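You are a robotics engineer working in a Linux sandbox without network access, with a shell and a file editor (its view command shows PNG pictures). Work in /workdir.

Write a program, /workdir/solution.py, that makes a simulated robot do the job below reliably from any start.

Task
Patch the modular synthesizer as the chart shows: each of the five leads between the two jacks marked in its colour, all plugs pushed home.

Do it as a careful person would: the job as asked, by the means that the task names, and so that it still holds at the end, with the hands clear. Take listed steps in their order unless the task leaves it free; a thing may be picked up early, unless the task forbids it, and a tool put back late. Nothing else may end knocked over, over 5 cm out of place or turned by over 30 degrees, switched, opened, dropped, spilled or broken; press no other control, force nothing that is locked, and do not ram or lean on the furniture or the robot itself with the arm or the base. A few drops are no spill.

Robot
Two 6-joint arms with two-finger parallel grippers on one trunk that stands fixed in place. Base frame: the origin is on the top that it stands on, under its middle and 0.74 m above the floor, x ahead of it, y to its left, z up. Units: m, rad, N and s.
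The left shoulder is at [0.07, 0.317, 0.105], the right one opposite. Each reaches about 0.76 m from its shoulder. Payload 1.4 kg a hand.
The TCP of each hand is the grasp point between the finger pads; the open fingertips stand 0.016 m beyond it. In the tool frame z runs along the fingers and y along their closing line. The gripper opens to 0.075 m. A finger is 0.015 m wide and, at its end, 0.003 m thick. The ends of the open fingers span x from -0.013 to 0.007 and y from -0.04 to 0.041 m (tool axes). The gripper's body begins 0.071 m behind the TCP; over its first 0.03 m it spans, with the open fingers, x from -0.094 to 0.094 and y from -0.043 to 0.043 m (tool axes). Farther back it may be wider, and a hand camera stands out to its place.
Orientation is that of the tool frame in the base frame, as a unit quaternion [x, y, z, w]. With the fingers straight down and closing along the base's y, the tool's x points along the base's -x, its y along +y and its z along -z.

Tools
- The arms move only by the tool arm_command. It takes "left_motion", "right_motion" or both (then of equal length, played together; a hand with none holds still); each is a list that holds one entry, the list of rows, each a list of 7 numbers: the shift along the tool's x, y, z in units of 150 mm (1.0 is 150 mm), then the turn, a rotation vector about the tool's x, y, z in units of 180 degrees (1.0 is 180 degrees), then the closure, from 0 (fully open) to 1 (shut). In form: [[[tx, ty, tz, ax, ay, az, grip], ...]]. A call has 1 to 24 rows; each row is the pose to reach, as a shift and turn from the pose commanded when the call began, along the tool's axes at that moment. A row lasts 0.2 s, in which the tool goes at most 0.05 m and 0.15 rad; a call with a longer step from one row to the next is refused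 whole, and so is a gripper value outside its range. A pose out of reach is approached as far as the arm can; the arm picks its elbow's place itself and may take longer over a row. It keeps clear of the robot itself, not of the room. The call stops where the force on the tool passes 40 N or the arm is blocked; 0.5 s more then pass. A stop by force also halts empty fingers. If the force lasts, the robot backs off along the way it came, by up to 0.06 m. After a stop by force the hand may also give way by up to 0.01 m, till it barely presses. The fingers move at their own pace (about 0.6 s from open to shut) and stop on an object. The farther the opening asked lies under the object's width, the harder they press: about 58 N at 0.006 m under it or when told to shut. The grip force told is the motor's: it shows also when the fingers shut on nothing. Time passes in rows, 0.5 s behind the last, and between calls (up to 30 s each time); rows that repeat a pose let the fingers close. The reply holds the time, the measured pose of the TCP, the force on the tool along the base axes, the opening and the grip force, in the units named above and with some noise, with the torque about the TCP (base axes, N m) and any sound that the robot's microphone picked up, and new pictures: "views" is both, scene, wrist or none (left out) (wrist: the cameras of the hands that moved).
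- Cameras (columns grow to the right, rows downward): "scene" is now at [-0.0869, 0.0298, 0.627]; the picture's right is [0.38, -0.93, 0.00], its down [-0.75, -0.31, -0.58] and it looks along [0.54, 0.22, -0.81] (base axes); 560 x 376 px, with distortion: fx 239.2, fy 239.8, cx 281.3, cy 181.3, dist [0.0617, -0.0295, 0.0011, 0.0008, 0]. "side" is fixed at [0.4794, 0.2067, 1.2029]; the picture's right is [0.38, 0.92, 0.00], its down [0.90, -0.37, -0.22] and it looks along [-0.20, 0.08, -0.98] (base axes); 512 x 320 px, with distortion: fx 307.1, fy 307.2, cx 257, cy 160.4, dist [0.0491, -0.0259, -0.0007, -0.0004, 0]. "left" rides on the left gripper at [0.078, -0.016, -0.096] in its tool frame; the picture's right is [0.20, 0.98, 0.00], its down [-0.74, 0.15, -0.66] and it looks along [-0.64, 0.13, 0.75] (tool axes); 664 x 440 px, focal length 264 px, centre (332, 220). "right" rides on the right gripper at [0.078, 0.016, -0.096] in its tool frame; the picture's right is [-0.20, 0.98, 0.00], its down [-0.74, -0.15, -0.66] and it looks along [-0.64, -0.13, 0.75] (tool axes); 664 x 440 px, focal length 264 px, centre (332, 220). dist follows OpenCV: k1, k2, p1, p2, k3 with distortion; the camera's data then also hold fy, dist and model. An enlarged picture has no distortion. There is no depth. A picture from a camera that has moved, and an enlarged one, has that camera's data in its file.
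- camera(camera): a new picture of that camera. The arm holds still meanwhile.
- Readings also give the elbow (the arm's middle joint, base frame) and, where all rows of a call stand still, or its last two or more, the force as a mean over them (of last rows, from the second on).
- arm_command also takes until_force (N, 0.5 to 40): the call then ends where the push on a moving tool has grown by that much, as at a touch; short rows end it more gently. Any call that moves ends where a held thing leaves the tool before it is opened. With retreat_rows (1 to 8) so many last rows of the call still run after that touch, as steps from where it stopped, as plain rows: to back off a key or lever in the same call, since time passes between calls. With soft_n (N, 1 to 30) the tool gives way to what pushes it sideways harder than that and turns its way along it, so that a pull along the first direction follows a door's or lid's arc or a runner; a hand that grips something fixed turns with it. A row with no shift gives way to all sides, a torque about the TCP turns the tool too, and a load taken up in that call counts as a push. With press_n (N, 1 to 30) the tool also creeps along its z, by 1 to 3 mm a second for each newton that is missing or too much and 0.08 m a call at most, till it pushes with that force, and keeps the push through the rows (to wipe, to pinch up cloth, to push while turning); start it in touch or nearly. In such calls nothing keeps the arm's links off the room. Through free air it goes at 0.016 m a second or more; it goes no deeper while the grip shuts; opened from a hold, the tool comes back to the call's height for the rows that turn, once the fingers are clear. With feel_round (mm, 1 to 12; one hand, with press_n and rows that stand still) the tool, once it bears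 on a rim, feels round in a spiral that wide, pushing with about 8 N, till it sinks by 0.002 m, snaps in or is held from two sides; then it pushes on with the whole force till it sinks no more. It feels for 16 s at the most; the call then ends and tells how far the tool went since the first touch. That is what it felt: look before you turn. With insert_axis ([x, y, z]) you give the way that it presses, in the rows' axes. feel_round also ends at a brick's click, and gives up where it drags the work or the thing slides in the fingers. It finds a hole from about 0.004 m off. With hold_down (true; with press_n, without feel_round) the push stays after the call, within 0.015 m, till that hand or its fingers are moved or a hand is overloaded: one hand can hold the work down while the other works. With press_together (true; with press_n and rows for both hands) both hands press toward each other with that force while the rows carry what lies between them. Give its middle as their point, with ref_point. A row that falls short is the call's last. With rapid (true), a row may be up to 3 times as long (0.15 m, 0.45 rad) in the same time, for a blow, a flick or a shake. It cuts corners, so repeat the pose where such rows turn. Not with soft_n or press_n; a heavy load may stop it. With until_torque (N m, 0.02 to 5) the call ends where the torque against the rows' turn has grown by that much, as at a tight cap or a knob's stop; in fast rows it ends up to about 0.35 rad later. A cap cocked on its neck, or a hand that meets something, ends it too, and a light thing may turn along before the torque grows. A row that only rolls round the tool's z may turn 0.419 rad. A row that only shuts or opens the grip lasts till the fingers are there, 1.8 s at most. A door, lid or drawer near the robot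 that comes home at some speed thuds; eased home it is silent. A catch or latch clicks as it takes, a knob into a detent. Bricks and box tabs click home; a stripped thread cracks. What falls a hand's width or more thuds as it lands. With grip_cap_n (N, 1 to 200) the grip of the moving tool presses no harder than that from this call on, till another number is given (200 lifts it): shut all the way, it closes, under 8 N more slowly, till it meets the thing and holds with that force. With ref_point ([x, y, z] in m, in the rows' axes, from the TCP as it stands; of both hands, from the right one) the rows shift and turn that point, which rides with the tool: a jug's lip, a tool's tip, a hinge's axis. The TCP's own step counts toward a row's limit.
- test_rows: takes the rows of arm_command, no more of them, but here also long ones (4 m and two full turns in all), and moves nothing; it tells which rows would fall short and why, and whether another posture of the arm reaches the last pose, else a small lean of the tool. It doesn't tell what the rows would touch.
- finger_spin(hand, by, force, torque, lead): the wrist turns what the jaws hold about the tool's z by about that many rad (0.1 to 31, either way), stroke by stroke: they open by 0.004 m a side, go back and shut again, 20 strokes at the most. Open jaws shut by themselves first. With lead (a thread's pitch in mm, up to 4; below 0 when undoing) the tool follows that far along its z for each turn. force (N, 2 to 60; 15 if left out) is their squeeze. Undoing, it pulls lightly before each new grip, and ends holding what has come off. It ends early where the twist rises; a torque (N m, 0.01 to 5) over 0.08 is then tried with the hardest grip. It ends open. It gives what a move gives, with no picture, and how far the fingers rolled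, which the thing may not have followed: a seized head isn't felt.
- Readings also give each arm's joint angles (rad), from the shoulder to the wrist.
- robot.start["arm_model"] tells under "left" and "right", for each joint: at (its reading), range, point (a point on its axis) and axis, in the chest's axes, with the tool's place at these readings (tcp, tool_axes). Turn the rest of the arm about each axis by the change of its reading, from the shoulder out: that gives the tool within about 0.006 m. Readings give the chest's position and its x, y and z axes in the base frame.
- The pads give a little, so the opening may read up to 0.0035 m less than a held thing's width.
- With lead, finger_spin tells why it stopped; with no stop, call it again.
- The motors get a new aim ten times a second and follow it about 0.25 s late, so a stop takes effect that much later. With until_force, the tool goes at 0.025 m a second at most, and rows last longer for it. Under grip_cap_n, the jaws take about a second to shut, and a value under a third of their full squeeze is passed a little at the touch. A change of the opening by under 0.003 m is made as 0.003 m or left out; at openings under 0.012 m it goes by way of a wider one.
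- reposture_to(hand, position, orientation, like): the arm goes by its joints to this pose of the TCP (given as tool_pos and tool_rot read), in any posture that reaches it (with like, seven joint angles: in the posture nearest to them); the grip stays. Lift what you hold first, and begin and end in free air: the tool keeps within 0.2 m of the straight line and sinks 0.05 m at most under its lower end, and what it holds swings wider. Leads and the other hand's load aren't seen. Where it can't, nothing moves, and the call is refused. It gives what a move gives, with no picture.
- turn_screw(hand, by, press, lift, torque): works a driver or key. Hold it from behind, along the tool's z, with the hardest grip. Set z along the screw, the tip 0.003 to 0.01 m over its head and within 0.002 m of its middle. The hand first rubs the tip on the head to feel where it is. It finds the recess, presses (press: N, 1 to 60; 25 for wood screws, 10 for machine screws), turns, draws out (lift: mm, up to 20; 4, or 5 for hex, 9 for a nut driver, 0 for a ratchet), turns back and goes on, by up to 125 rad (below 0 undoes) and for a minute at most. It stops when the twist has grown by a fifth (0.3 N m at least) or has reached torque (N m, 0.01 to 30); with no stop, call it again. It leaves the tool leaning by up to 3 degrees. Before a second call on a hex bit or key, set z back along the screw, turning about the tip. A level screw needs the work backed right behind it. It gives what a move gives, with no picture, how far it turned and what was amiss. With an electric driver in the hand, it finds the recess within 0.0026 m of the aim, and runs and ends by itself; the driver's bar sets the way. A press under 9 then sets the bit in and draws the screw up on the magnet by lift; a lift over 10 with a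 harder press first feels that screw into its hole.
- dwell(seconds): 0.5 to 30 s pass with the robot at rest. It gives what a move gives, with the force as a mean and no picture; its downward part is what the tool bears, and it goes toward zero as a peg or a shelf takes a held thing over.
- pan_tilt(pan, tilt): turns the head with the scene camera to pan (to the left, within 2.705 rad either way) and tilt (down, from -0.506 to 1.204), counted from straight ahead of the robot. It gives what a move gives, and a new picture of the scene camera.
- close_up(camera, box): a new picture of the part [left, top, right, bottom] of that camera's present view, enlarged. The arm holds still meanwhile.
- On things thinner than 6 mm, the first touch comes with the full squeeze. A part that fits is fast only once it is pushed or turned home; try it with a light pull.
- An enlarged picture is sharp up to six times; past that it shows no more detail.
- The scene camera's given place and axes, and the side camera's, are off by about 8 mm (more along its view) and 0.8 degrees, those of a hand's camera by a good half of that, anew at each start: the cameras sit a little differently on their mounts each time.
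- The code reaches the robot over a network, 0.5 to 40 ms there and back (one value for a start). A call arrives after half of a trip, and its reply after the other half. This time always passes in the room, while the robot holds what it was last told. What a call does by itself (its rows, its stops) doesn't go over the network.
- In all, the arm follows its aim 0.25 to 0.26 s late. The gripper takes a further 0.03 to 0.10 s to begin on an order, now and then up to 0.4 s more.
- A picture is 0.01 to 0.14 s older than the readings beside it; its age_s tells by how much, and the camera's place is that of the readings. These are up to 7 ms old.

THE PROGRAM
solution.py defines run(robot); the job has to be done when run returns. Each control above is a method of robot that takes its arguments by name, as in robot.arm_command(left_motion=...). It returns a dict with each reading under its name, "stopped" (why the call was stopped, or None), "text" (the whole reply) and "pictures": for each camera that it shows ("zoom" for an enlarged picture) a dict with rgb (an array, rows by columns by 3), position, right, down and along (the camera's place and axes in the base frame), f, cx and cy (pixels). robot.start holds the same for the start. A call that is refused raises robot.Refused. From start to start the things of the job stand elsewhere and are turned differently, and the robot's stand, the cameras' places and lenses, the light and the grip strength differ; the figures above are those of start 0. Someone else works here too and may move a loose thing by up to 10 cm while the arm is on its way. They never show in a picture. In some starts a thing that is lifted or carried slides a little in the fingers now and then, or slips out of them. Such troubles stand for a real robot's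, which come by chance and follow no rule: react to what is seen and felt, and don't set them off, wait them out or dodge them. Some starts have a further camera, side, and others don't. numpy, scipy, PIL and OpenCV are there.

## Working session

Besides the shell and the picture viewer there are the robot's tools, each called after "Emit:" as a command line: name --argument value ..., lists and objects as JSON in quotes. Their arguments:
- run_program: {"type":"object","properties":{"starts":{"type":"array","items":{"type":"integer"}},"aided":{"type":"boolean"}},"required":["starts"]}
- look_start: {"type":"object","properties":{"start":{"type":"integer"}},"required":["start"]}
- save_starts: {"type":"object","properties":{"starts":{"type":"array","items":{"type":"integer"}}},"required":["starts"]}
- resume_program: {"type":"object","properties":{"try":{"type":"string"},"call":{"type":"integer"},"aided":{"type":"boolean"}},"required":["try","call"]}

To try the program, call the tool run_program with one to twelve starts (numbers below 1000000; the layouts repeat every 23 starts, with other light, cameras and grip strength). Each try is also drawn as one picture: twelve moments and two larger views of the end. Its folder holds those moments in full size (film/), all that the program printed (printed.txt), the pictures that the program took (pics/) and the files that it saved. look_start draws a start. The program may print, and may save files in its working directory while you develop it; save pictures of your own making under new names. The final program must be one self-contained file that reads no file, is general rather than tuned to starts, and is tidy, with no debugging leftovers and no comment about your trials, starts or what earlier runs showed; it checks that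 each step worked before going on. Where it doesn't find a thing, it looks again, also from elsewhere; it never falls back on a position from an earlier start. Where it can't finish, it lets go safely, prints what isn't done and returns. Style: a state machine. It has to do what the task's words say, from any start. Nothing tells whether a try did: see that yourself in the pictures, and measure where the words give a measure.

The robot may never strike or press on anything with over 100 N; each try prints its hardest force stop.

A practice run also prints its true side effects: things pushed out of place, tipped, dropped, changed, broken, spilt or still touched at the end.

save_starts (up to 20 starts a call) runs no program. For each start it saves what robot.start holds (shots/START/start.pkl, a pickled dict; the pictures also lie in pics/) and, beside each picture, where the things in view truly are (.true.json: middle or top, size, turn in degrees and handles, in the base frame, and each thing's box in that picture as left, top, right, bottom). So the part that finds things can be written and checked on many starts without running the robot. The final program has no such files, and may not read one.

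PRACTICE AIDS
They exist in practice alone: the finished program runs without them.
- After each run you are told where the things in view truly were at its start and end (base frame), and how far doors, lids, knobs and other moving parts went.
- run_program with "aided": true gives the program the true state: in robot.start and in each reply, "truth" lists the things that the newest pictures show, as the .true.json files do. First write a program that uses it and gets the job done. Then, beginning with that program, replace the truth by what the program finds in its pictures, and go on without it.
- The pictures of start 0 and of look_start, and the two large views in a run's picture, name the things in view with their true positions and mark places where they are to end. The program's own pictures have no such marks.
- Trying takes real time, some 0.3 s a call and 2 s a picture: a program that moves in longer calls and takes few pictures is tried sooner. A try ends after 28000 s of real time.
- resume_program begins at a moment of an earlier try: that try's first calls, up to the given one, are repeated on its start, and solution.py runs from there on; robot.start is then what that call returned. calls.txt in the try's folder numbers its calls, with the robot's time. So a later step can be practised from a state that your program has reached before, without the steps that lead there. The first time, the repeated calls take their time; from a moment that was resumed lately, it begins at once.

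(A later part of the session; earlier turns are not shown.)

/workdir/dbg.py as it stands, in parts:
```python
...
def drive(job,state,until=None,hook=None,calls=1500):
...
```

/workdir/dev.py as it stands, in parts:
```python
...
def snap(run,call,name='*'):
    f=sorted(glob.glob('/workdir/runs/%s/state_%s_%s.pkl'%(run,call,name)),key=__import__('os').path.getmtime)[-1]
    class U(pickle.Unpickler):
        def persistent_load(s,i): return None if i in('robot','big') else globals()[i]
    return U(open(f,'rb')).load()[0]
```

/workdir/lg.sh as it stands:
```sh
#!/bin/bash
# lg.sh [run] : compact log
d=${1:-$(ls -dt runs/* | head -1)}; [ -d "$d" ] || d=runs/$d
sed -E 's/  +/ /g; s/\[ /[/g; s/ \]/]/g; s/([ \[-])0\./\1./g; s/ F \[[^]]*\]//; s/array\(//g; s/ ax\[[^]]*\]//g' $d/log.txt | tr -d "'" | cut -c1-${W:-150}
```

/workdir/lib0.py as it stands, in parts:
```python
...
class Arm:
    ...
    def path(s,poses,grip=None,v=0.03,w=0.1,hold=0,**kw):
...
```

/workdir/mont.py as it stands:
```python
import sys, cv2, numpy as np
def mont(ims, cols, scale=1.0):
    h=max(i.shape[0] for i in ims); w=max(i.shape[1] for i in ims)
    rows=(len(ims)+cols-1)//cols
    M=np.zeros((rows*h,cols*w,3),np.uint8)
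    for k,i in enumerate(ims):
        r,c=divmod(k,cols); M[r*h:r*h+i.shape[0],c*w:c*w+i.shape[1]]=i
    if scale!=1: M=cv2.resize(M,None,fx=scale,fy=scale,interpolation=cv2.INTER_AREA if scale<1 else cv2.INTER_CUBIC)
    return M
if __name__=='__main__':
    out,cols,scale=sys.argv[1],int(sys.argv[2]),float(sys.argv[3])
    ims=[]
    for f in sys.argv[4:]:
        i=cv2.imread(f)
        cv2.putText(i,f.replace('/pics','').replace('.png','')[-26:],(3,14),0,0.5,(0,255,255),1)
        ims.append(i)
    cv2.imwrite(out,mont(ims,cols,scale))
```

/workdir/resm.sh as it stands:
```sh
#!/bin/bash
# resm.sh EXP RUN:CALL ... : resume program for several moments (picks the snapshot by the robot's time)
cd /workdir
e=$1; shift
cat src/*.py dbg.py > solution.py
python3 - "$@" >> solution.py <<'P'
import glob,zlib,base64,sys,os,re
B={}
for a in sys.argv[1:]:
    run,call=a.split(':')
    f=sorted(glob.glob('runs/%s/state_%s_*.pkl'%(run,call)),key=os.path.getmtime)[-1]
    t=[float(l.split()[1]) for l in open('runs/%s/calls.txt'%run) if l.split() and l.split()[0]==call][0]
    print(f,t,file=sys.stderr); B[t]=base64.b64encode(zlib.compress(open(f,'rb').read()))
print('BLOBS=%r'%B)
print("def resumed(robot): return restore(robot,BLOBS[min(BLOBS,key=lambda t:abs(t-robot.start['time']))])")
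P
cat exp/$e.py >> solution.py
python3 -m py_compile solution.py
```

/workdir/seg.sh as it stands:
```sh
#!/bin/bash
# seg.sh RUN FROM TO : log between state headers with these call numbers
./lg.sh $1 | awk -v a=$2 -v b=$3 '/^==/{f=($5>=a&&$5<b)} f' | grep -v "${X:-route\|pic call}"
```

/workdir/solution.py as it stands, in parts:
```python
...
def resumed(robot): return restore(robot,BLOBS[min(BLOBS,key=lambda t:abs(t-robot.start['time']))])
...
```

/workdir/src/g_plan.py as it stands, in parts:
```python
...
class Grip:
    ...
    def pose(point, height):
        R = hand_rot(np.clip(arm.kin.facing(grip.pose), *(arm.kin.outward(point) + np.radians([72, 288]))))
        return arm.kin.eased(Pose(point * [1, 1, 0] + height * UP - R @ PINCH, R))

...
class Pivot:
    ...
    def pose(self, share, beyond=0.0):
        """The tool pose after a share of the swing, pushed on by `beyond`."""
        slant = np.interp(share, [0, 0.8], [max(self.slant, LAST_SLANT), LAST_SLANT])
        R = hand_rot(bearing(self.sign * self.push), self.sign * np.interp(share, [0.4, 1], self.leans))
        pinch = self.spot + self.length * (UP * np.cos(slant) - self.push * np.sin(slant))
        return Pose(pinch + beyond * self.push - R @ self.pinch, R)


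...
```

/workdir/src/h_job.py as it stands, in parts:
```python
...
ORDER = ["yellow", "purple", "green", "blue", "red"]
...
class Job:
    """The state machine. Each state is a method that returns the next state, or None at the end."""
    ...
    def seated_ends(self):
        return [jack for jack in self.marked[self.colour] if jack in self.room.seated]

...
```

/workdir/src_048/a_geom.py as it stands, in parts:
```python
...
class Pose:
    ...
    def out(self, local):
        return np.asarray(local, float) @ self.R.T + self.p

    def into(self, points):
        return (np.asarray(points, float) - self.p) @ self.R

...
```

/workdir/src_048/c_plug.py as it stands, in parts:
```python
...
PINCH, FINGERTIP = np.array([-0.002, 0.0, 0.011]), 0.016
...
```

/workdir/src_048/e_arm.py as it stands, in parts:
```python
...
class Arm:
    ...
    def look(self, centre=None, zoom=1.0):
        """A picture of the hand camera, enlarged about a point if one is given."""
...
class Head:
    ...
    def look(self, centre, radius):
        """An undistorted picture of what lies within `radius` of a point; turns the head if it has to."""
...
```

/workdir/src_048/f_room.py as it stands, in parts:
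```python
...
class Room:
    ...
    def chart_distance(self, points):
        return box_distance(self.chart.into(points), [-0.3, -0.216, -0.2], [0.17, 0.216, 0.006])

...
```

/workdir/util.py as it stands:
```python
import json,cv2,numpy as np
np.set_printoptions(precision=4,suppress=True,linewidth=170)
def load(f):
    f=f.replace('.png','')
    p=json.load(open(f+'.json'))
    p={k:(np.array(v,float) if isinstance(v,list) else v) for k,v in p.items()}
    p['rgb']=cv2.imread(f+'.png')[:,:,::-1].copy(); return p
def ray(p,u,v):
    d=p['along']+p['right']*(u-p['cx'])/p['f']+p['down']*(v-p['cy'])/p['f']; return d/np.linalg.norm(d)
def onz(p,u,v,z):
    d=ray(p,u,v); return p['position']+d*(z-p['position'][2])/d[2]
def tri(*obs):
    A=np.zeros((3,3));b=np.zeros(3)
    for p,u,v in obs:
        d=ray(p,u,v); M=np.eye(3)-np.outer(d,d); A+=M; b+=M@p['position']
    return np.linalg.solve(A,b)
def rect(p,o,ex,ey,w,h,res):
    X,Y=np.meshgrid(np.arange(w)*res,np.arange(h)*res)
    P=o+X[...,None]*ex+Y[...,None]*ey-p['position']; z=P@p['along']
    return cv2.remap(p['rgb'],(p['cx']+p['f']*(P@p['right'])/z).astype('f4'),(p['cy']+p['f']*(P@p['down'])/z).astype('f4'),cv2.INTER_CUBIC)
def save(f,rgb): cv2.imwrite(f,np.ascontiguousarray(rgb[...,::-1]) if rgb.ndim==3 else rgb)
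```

View /workdir/v/a.png

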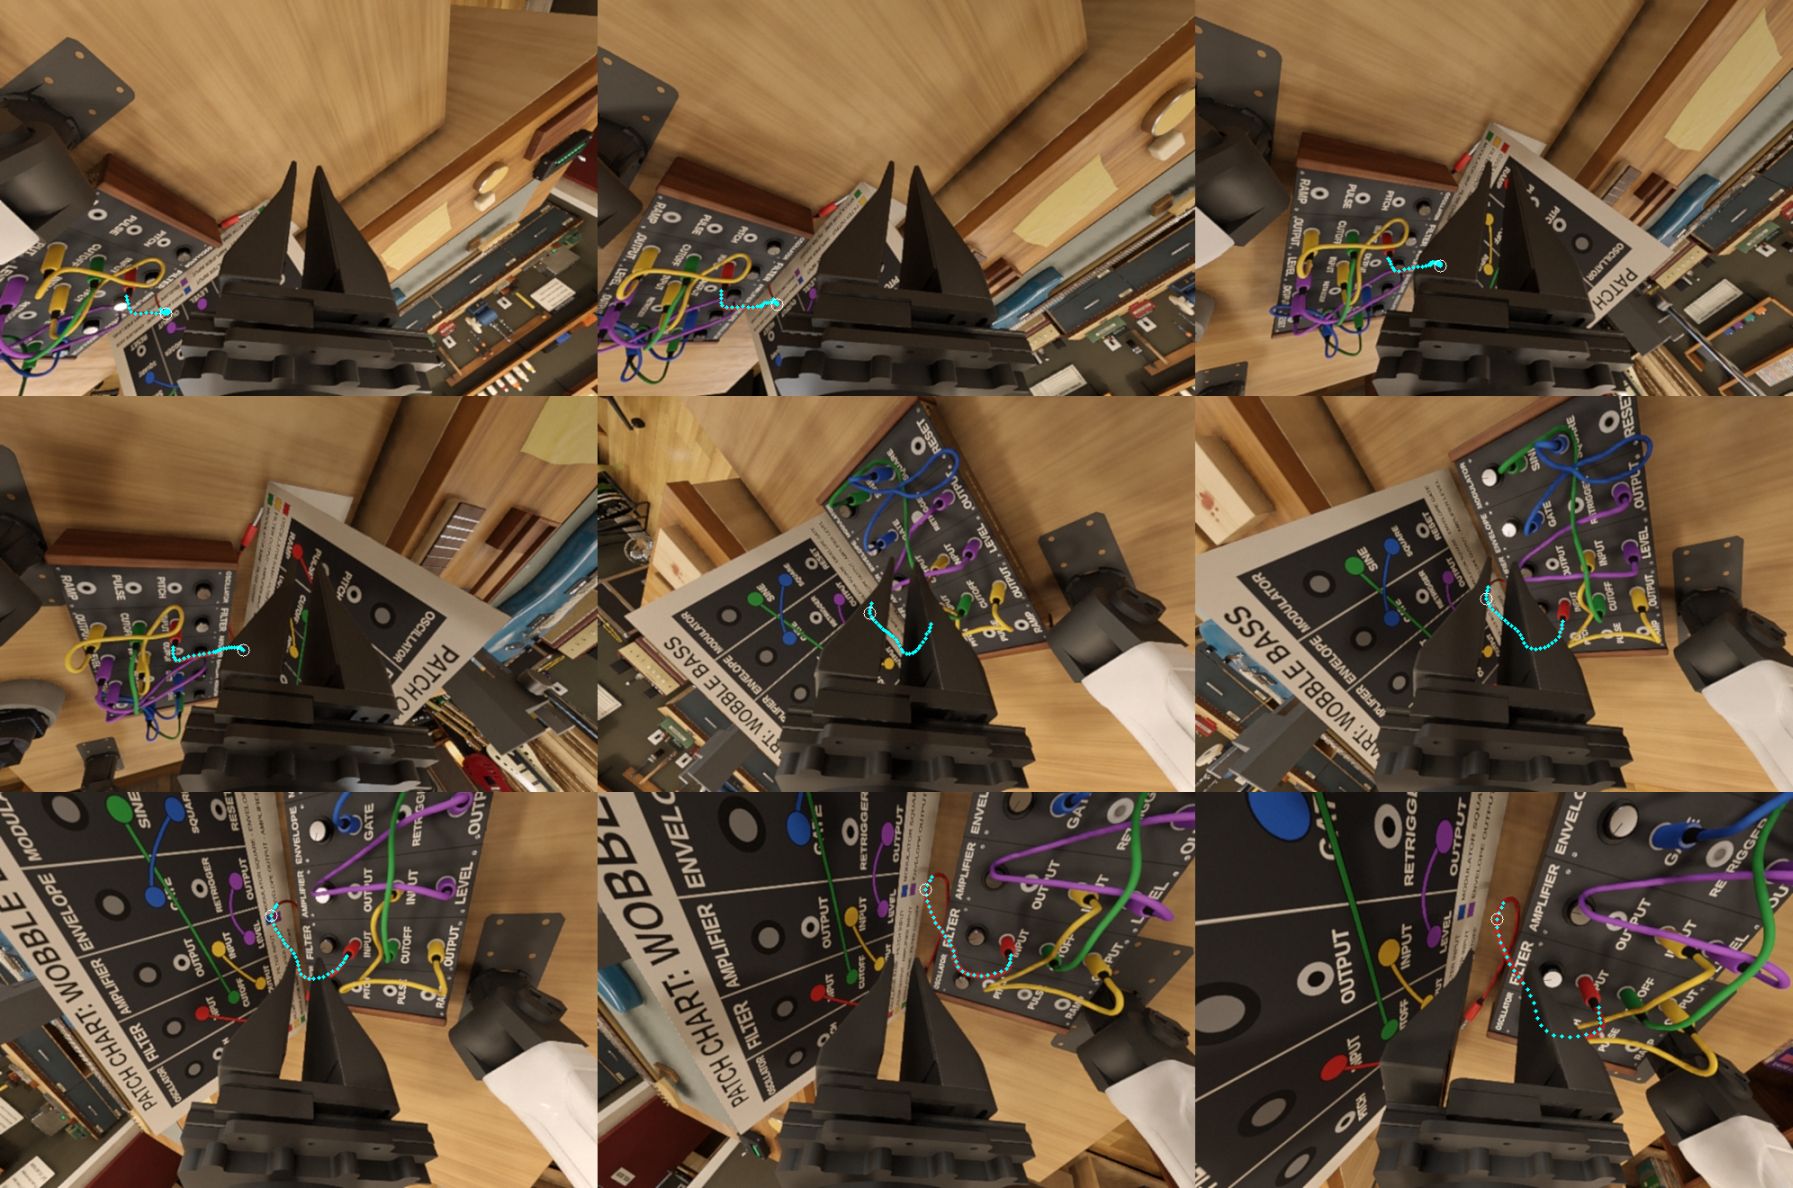

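```bash
cd /workdir; cat > t68.py <<'E'
from dev import *
import re,os
rows=[]
for d in sorted(sum((glob.glob('runs/%s_*'%r) for r in sys.argv[1:]),[])):
    run=d[5:]; seen=set()
    for f in sorted(glob.glob(d+'/state_*_take.pkl'),key=lambda f:int(os.path.basename(f).split('_')[1])):
        try: job=snap(run,int(os.path.basename(f).split('_')[1]),'take')
        except Exception as e: continue
        if not job.seated_ends() or job.colour in seen: continue
        seen.add(job.colour); room=job.room; p=room.panel.into(job.grip.plug.middle)
        rows.append((job.colour,run,job.seated_ends()[0],p,room.chart_distance(job.grip.plug.middle[None])[0],room.panel.p,job.hauls[job.colour] if hasattr(job,'hauls') else 0))
for c in ORDER:
    print(c)
    for r in sorted((r for r in rows if r[0]==c),key=lambda r:-r[3][0])[:9]: print('  ',r[1],r[2],r[3].round(3),'chart %.3f'%r[4],r[5][:2].round(2),r[6])
    print('   n',sum(r[0]==c for r in rows),'x',np.percentile([r[3][0] for r in rows if r[0]==c],[10,50,90]).round(3))
E
python3 t68.py 038 048 034 033; ./seg.sh 048_start99 1170 1232 | cut -c1-110 | grep -v "held\|stance"
```

```text
yellow
   038_start40 (2, 1) [ 0.157 -0.213 -0.059] chart 0.009 [0.21 0.33] 0
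   034_start24 (2, 1) [ 0.139 -0.212 -0.057] chart 0.017 [0.21 0.28] 0
   034_start32 (2, 1) [ 0.136 -0.219 -0.056] chart -0.000 [0.21 0.28] 0
   048_start109 (2, 1) [ 0.134 -0.231 -0.056] chart 0.041 [0.21 0.33] 0
   033_start8 (2, 1) [ 0.126 -0.195 -0.05 ] chart 0.002 [0.23 0.31] 0
   048_start100 (2, 1) [ 0.119 -0.223 -0.056] chart 0.013 [0.23 0.31] 0
   038_start38 (2, 1) [ 0.103 -0.215 -0.058] chart 0.021 [0.22 0.28] 0
   038_start45 (2, 1) [ 0.098 -0.22  -0.055] chart 0.065 [0.22 0.2 ] 0
   034_start26 (2, 1) [ 0.098 -0.179 -0.031] chart 0.031 [0.22 0.2 ] 0
   n 38 x [-0.067  0.02   0.128]
purple
   048_start96 (3, 2) [ 0.133 -0.236 -0.058] chart 0.032 [0.21 0.23] 0
   038_start43 (3, 2) [ 0.127 -0.232 -0.059] chart 0.057 [0.21 0.22] 0
   034_start24 (3, 2) [ 0.126 -0.272 -0.059] chart 0.051 [0.21 0.28] 0
   048_start109 (3, 2) [ 0.121 -0.219 -0.037] chart 0.058 [0.21 0.33] 0
   038_start39 (3, 2) [ 0.119 -0.241 -0.05 ] chart 0.015 [0.22 0.27] 0
   048_start97 (3, 2) [ 0.118 -0.21  -0.039] chart 0.040 [0.21 0.3 ] 0
   038_start45 (3, 2) [ 0.117 -0.203 -0.056] chart 0.040 [0.22 0.21] 0
   048_start105 (3, 2) [ 0.114 -0.23  -0.041] chart 0.016 [0.23 0.27] 0
   034_start23 (3, 2) [ 0.109 -0.239 -0.043] chart 0.060 [0.2  0.32] 0
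   n 37 x [-0.01   0.066  0.12 ]
green
   048_start100 (1, 1) [ 0.153  0.287 -0.061] chart 0.088 [0.23 0.31] 0
   038_start43 (1, 1) [ 0.125  0.168 -0.059] chart 0.031 [0.21 0.22] 0
   034_start28 (1, 1) [ 0.122  0.216 -0.062] chart 0.041 [0.17 0.31] 0
   048_start102 (1, 1) [ 0.097  0.215 -0.063] chart 0.064 [0.21 0.24] 0
   038_start45 (1, 1) [ 0.094  0.226 -0.064] chart 0.033 [0.22 0.21] 0
   038_start47 (1, 1) [ 0.083  0.266 -0.059] chart 0.077 [0.21 0.28] 0
   033_start8 (1, 1) [ 0.07   0.229 -0.038] chart 0.087 [0.21 0.31] 0
   038_start55 (1, 1) [ 0.069  0.175 -0.054] chart 0.085 [0.21 0.28] 0
   048_start96 (1, 1) [ 0.065  0.18  -0.055] chart 0.086 [0.21 0.23] 0
   n 38 x [-0.028  0.042  0.095]
blue
   048_start109 (3, 0) [ 0.193 -0.238 -0.057] chart 0.013 [0.21 0.33] 0
   048_start99 (3, 0) [ 0.156 -0.089 -0.042] chart 0.002 [0.19 0.16] 0
   033_start13 (3, 0) [ 0.139 -0.235 -0.06 ] chart -0.004 [0.23 0.27] 0
   034_start28 (3, 0) [ 0.122 -0.219 -0.036] chart 0.038 [0.16 0.29] 0
   034_start25 (3, 0) [ 0.12  -0.215 -0.058] chart 0.048 [0.21 0.2 ] 0
   034_start24 (3, 0) [ 0.119 -0.176 -0.063] chart 0.031 [0.21 0.28] 0
   048_start97 (3, 0) [ 0.115 -0.264 -0.058] chart 0.038 [0.21 0.29] 0
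   033_start8 (3, 0) [ 0.114 -0.223 -0.053] chart 0.001 [0.24 0.32] 0
   038_start38 (3, 0) [ 0.113 -0.246 -0.065] chart 0.010 [0.23 0.28] 0
   n 37 x [-0.014  0.054  0.121]
red
   048_start111 (1, 0) [ 0.152  0.247 -0.058] chart 0.036 [0.2 0.2] 0
   048_start97 (1, 0) [ 0.151  0.203 -0.06 ] chart 0.026 [0.21 0.29] 0
   034_start28 (1, 0) [ 0.147  0.224 -0.059] chart 0.046 [0.17 0.31] 0
   048_start99 (1, 0) [ 0.144  0.181 -0.058] chart 0.009 [0.19 0.16] 4
   038_start43 (1, 0) [ 0.142  0.229 -0.062] chart 0.018 [0.21 0.22] 0
   038_start55 (1, 0) [ 0.136  0.211 -0.063] chart 0.021 [0.21 0.28] 0
   038_start46 (1, 0) [ 0.134  0.201 -0.058] chart 0.004 [0.2  0.32] 0
   034_start29 (1, 0) [ 0.13   0.222 -0.059] chart 0.059 [0.2  0.28] 0
   048_start98 (1, 0) [ 0.129  0.22  -0.06 ] chart 0.059 [0.21 0.28] 0
   n 37 x [-0.044  0.094  0.143]
== approach red call 1172 t1194
 l T t1197.9 p [.294 .505 .225] z [-.03 .46 -.89] f142 err [-1.2 -1.9 -.6] o .0329 .0
 l T t1201.6 p [.272 .587 .127] z [-.07 .07 -1.] f-125 err [.6 . 1.1] o .0329 .1
 l T t1203.7 p [.254 .646 .082] z [.05 -.09 -1.] f-77 err [.2 -2.4 2.1] o .0329 .1
 loose [red [.2543 .6406 .0053] dir-76 pitch106 s1.00, red [.2936 .6494 .0075] dir-75 pitch100 s0.98]
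 grip (left, True, .051, [10.0, 10.0], red [.2543 .6406 .0053] dir-76 pitch106 s1.00, [.03, -.14, -.99]), -76)
== close_in red call 1176 t1204
 l t1205.3 p [.254 .647 .039] z [.03 -.13 -.99] f-76 err [.7 .6 .8] o .0329 .1
 loose [red [.2548 .6394 .0065] dir-77 pitch105 s1.00, red [.2939 .6482 .0073] dir-76 pitch99 s1.00]
 l t1206.6 p [.253 .646 .038] z [.03 -.14 -.99] f-76 err [-.4 .8 -.1] o .0329 .0
 l t1207.3 p [.253 .645 .036] z [.03 -.14 -.99] f-76 err [-.8 .5 -2.1] o .0329 .1
== take red call 1180 t1207
 l t1208.6 p [.253 .642 .02] z [.03 -.13 -.99] f-76 err [-2. 1.7 7.4] o .0329 .1
 l t1209.4 p [.253 .642 .021] z [.03 -.13 -.99] f-76 err [-1.9 .3 3.6] o .0329 .3
 l t1210.7 p [.253 .641 .021] z [.03 -.13 -.99] f-76 err [-1.8 -.2 3.4] o .0126 53.7
 l T t1211.8 p [.253 .649 .079] z [.05 -.09 -.99] f-76 err [.7 -2.1 -1.5] o .0126 53.9
== choose_jack red call 1184 t1212
== turn_plug red call 1185 t1212
 pivot ([.226, .331, .031]), push, -88, slant, 59, [-20., 7.]), L0.051, strain .000 w1)
 l T t1213.7 p [.274 .608 .094] z [. -.04 -1.] f-78 err [2.7 -.3 -2.3] o .0126 54.5
 l T t1214.8 p [.282 .564 .105] z [-.03 .02 -1.] f-80 err [1.4 . -.4] o .0126 54.3
 l T t1215.9 p [.282 .52 .107] z [-.06 .08 -1.] f-82 err [1.2 1. -2.3] o .0126 53.6
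 l T t1217.0 p [.273 .478 .105] z [-.06 .15 -.99] f-84 err [-.5 1.5 -1.8] o .0126 54.2
 l T t1217.9 p [.264 .452 .101] z [-.06 .2 -.98] f-86 err [-.8 .9 -.7] o .0126 54.0
 l T t1218.7 p [.258 .44 .098] z [-.06 .22 -.97] f-86 err [-1.1 .6 .4] o .0126 54.2
 l T t1219.4 p [.252 .429 .093] z [-.05 .25 -.97] f-86 err [-1.2 1.2 -.] o .0126 53.8
 l T t1220.1 p [.245 .417 .088] z [-.04 .27 -.96] f-87 err [-1.2 -.5 -.6] o .0126 54.4
 l T t1220.9 p [.239 .409 .082] z [-.03 .29 -.96] f-88 err [-.5 .7 -.1] o .0126 53.7
 l T t1221.6 p [.232 .401 .076] z [-.02 .32 -.95] f-88 err [-.8 1.6 -.1] o .0126 54.7
 l T t1222.3 p [.223 .391 .067] z [-.01 .34 -.94] f-89 err [-2.3 .1 -1.1] o .0126 53.8
 l t1223.5 p [.223 .391 .067] z [-.01 .34 -.94] f-88 err [-2.2 .5 -1.4] o .0133 6.0
 l t1224.8 p [.225 .368 .069] z [-.01 .35 -.94] f-88 err [-.3 2.2 .2] o .0133 6.1
 l t1226.1 p [.226 .366 .069] z [-.01 .38 -.93] f-88 err [.7 8.9 .9] o .0133 6.7
 wall 1.7 slant 59
 l t1227.7 p [.227 .36 .08] z [-.01 .38 -.93] f-88 err [.9 6.8 -.5] o .0133 5.5
 l t1228.8 p [.226 .354 .087] z [-.01 .31 -.95] f-88 err [-.3 7.9 .] o .0133 5.1
 l t1230.2 p [.226 .345 .091] z [-. .15 -.99] f-88 err [.3 6. -.9] o .0133 5.9
 l t1231.5 p [.226 .341 .092] z [. -.01 -1.] f-89 err [.4 4.7 -1.5] o .0133 4.8
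 l t1232.4 p [.226 .343 .092] z [-. -.09 -1.] f-88 err [.3 5.5 -1.8] o .0133 5.2
 l t1233.4 p [.227 .341 .092] z [-. -.09 -1.] f-88 err [1.2 6.8 -2.] o .0133 5.5
 l t1234.7 p [.227 .341 .091] z [. -.09 -1.] f-88 err [1.2 6.4 -2.3] o .0126 54.4
 l t1235.8 p [.224 .366 .091] z [-.01 -.11 -.99] f-88 err [-1.4 .5 -2.6] o .0126 53.9
== turn_plug red call 1211 t1236
== carry red call 1211 t1236
 l T t1237.6 p [.232 .372 .116] z [.07 -.07 -1.] f-89 err [-.7 -.1 -1.6] o .0126 53.9
 l T t1238.4 p [.238 .378 .14] z [.14 -.01 -.99] f-89 err [-.6 2. -2.3] o .0126 54.3
 l T t1239.1 p [.24 .379 .166] z [.21 .04 -.98] f-89 err [-.6 1.5 -1.1] o .0126 53.7
 l T t1239.8 p [.24 .38 .191] z [.28 .09 -.96] f-89 err [-1.4 1.7 -2.1] o .0126 54.1
 l T t1240.5 p [.239 .378 .218] z [.35 .15 -.93] f-88 err [.2 2. -1.5] o .0126 53.8
 l T t1241.6 p [.228 .356 .269] z [.47 .22 -.85] f-91 err [-1.2 -1.1 -.9] o .0126 54.0
 l T t1242.7 p [.234 .33 .268] z [.5 .16 -.85] f-103 err [-1.8 -.5 -1.4] o .0126 54.4
 l T t1243.8 p [.238 .304 .267] z [.51 .1 -.86] f-116 err [-1.3 .1 -1.6] o .0126 54.5
 l T t1244.9 p [.238 .277 .267] z [.52 .03 -.85] f-129 err [-.7 1. -2.] o .0126 54.1
 l T t1246.0 p [.234 .247 .268] z [.52 -.03 -.85] f-142 err [-.5 -1.7 -1.8] o .0126 54.5
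 l T t1247.2 p [.224 .221 .267] z [.52 -.1 -.85] f-156 err [-1.3 -.3 -3.1] o .0126 53.9
 l T t1247.9 p [.227 .221 .249] z [.44 -.07 -.9] f-158 err [-1.4 .1 -.2] o .0126 54.4
 l T t1248.6 p [.228 .221 .228] z [.35 -.03 -.93] f-159 err [-1.6 .8 -.5] o .0126 54.0
 l T t1249.3 p [.228 .22 .21] z [.26 . -.96] f-161 err [-.3 -.4 .8] o .0126 53.8
 l T t1250.0 p [.227 .222 .192] z [.17 .04 -.98] f-161 err [1.3 .5 1.9] o .0126 54.5
 l t1251.1 p [.225 .223 .151] z [.16 .05 -.99] f-161 err [-.8 1.4 .8] o .0126 54.4
== take_aim red call 1227 t1251
 panel [.1956 .1533 .0659] [-.2 -.8 3.4] 4
== align red call 1229 t1251
 l t1253.1 p [.23 .216 .141] z [.17 .04 -.98] f-161 err [-.7 .5 .7] o .0126 53.6
 l t1253.8 p [.23 .216 .137] z [.17 .04 -.98] f-161 err [-.8 .1 .5] o .0126 54.0
 l t1254.6 p [.23 .217 .135] z [.17 .04 -.98] f-161 err [. .1 .8] o .0126 54.3
 panel [.1953 .153 .0658] [-.3 -.8 3.6] 4
 tip [1.3 -. 6.] tilt [. .] k0.0
 l t1255.4 p [.23 .216 .134] z [.17 .04 -.98] f-162 err [.7 -.4 .5] o .0126 54.1
 panel [.1948 .1523 .066] [-.4 -.9 3.4] 4
 tip [1. .5 5.1] tilt [-.1 .2] k0.0
 l t1256.3 p [.228 .216 .134] z [.18 .04 -.98] f-161 err [. .2 -.2] o .0126 54.1
 panel [.1944 .1524 .0663] [-.4 -.6 3.2] 5
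 tip [-.4 .6 4.6] tilt [.4 .] k0.0
```

```bash
cd /workdir; grep -n "PINCH =\|^PINCH\|CORD_AT\|FINGER_END" src/[a-d]*.py | head; cat > exp/hp.py <<'E'
def run(robot):
    job,state=resumed(robot)
    old=Job.pinch
    def pinch(j,grip,steps):
        arm=grip.arm
        arm.look(arm.pose.out(PINCH),2.0); j.head.look(arm.pose.p,0.09)
        sj=arm.set_jaws
        def spy(*a,**k):
            arm.look(arm.pose.out(PINCH),2.0); j.head.look(arm.pose.p,0.09); sj(*a,**k); arm.look(arm.pose.out(PINCH),2.0)
        arm.set_jaws=spy
        try: old(j,grip,steps)
        finally: del arm.set_jaws
    Job.pinch=pinch
    for n in range(3):
        drive(job,job.fetch,calls=300,until=lambda j,n: n=='lift_clear')
E
./resm.sh hp 048_start99:1293
```

```text
src/c_plug.py:298:PINCH, FINGERTIP = np.array([-0.002, 0.0, 0.011]), 0.016
src/c_plug.py:299:PINCH_AT, CORD_AT, SHAFT_AT = 0.051, 0.088, 0.016
src/c_plug.py:300:RADIUS_AT = {PINCH_AT: BARREL_RADIUS, CORD_AT: 0.0022, SHAFT_AT: 0.0032}
src/c_plug.py:302:FINGER_END = np.array([(-0.012, 0.0001, 0.0075), (-0.005, 0.0001, 0.0155), (0.0062, 0.0001, 0.0155),
src/c_plug.py:314:        corners = (FINGER_END + [0, opening / 2, 0]) * [1, side, 1]
runs/048_start99/state_1293_fetch.pkl 1313.7
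```

Emit:
resume_program --try "048_start99" --call 1293

```text
start 99: the program ran to its end; ended at 1551 s after 224 calls; force stops 0; side effects: none; picture: runs/052_start99/film.png
truly, at the start (base frame, m): red patch lead middle [0.255, 0.749, 0.003]; red patch plug middle [0.299, 0.631, 0.007], turned -167.0 degrees; red patch plug middle [0.259, 0.623, 0.007], turned -167.0 degrees; yellow patch lead middle [0.287, -0.311, 0.003]; yellow patch plug middle [0.268, -0.187, 0.007], turned 1.0 degrees; yellow patch plug middle [0.308, -0.188, 0.007], turned 1.0 degrees; green patch lead middle [0.379, 0.635, 0.003]; green patch plug middle [0.441, 0.527, 0.007], turned -157.0 degrees; green patch plug middle [0.404, 0.512, 0.007], turned -157.0 degrees; blue patch lead middle [0.371, -0.306, 0.003]; blue patch plug middle [0.351, -0.183, 0.007], turned 2.0 degrees; blue patch plug middle [0.391, -0.183, 0.007], turned 2.0 degrees; purple patch lead middle [0.432, -0.246, 0.003]; purple patch plug middle [0.434, -0.121, 0.007], turned -8.0 degrees; purple patch plug middle [0.473, -0.129, 0.007], turned -9.0 degrees; modular synthesizer middle [0.224, 0.198, 0.04], turned -91.0 degrees
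truly, at the end (base frame, m): red patch lead middle [0.298, 0.242, 0.092]; red patch plug middle [0.338, 0.354, 0.008], turned -65.0 degrees; red patch plug middle [0.233, 0.22, 0.074], turned 17.0 degrees; yellow patch lead middle [0.192, 0.228, 0.113]; yellow patch plug middle [0.145, 0.219, 0.074], turned -178.0 degrees; yellow patch plug middle [0.19, 0.157, 0.074], turned -72.0 degrees; green patch lead middle [0.195, 0.094, 0.116]; green patch plug middle [0.189, 0.219, 0.074], turned 46.0 degrees; green patch plug middle [0.235, 0.034, 0.074], turned 114.0 degrees; blue patch lead middle [0.18, 0.062, 0.098]; blue patch plug middle [0.234, 0.096, 0.074], turned 83.0 degrees; blue patch plug middle [0.191, 0.033, 0.077], turned 111.0 degrees; purple patch lead middle [0.207, 0.133, 0.109]; purple patch plug middle [0.146, 0.157, 0.074], turned -163.0 degrees; purple patch plug middle [0.146, 0.095, 0.074], turned -77.0 degrees; modular synthesizer middle [0.216, 0.158, 0.04], turned -89.0 degrees
seated 9 home 8 hitches 5
seated 9 home 8 hitches 5
seated 9 home 8 hitches 5
```

```bash
cd /workdir; ./lg.sh 052_start99 | grep "^ haul" | cut -c1-170; ./lg.sh 052_start99 | awk '/^== haul/{f=1} /^== lift/{f=0} f' | grep -v "route" | cut -c1-130 | grep -v "^ l T"; python3 - <<'E'
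import glob,os,cv2,sys
sys.path.insert(0,'/workdir')
from mont import mont
fs=sorted(glob.glob('/workdir/runs/052_start99/pics/*_zoom.png'),key=lambda f:int(os.path.basename(f).split('_')[0]))[-15:]
print(fs[0],len(fs))
cv2.imwrite('/workdir/v/a.png',mont([cv2.imread(f) for f in fs],5,0.58))
E
```

```text
 haul ([.304, .226, .131]), [1. , . , -.09]), [14., 14.]), [.14, .01, -.99]), -175, 12, [.204, .269, .147]), -175)
 haul ([.31 , .225, .075]), [-.18, .74, -.64]), [14., 14.]), [.1 , -.4 , -.91]), 103, 24, [.185, .392, .203]), 107)
 haul ([.334, .182, .094]), [-.18, -.7 , -.69]), [14., 14.]), [.05, .27, -.96]), 79, 20, [.197, .347, .149]), 90)
== haul red call 1331 t1350
 pic call 1337 camera left
 panel [.2009 .1485 .0659] [-.1 . 5.5] 1
 l t1371.8 p [.304 .22 .16] z [.14 .02 -.99] f-172 err [.5 -1.9 1.5] o .0333 .1
 l t1372.6 p [.304 .223 .16] z [.14 .02 -.99] f-171 err [.8 -1.8 2.2] o .0333 .0
 pic call 1340 close_up left
 pic call 1341 close_up scene
 l t1373.7 p [.308 .224 .137] z [.14 .02 -.99] f-171 err [.9 -.7 1.7] o .0333 .1
 pic call 1343 close_up left
 pic call 1344 close_up scene
 l t1375.0 p [.307 .224 .137] z [.13 .02 -.99] f-171 err [.4 -.9 1.1] o .0019 53.7
 pic call 1346 close_up left
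 l t1376.3 p [.307 .224 .136] z [.13 .02 -.99] f-171 err [.2 -1. .3] o .0041 6.9
 l t1385.7 p [.208 .266 .145] z [.01 . -1.] f-175 err [3.9 -2.4 -1.5] o .0241 .0
== haul red call 1406 t1429
 pic call 1413 camera left
 panel [.1921 .151 .0672] [-.5 .6 3.] 4
 l t1452.8 p [.309 .235 .104] z [.11 -.4 -.91] f105 err [2.7 -.9 1.7] o .0329 .0
 l t1453.5 p [.307 .236 .102] z [.1 -.4 -.91] f106 err [3.1 .6 1.6] o .0329 .0
 pic call 1416 close_up left
 pic call 1417 close_up scene
 l t1454.8 p [.309 .226 .084] z [.1 -.4 -.91] f106 err [1.7 1.4 7.1] o .0329 .5
 l t1455.6 p [.309 .226 .084] z [.1 -.4 -.91] f106 err [2.1 -. 3.4] o .0329 .0
 pic call 1420 close_up left
 pic call 1421 close_up scene
 l t1456.9 p [.307 .225 .084] z [.1 -.41 -.91] f106 err [.8 -1.8 4.1] o .0 41.7
 pic call 1423 close_up left
 l t1457.8 p [.313 .224 .084] z [.12 -.41 -.91] f105 err [6.7 -2.3 4.] o .0241 .1
== haul red call 1470 t1500
 pic call 1483 camera left
 panel [.19 .1492 .0649] [-.3 .5 3.1] 3
 l t1528.3 p [.333 .172 .121] z [.03 .27 -.96] f81 err [.8 -1.2 .8] o .0329 .0
 l t1529.0 p [.333 .172 .12] z [.03 .27 -.96] f81 err [.9 .3 1.1] o .0329 .0
 pic call 1486 close_up left
 pic call 1487 close_up scene
 l t1530.2 p [.333 .177 .097] z [.03 .27 -.96] f81 err [.3 -.3 -.5] o .0329 .0
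 pic call 1489 close_up left
 pic call 1490 close_up scene
 l t1531.7 p [.333 .177 .097] z [.03 .27 -.96] f81 err [.2 -.4 -.6] o .0033 54.0
 pic call 1492 close_up left
 l t1533.0 p [.333 .178 .097] z [.03 .27 -.96] f81 err [.1 -. -.5] o .0041 6.3
 l t1548.3 p [.199 .344 .148] z [.16 -. -.99] f90 err [1.7 -3.2 -.8] o .0241 .5
/workdir/runs/052_start99/pics/1408_zoom.png 15
```

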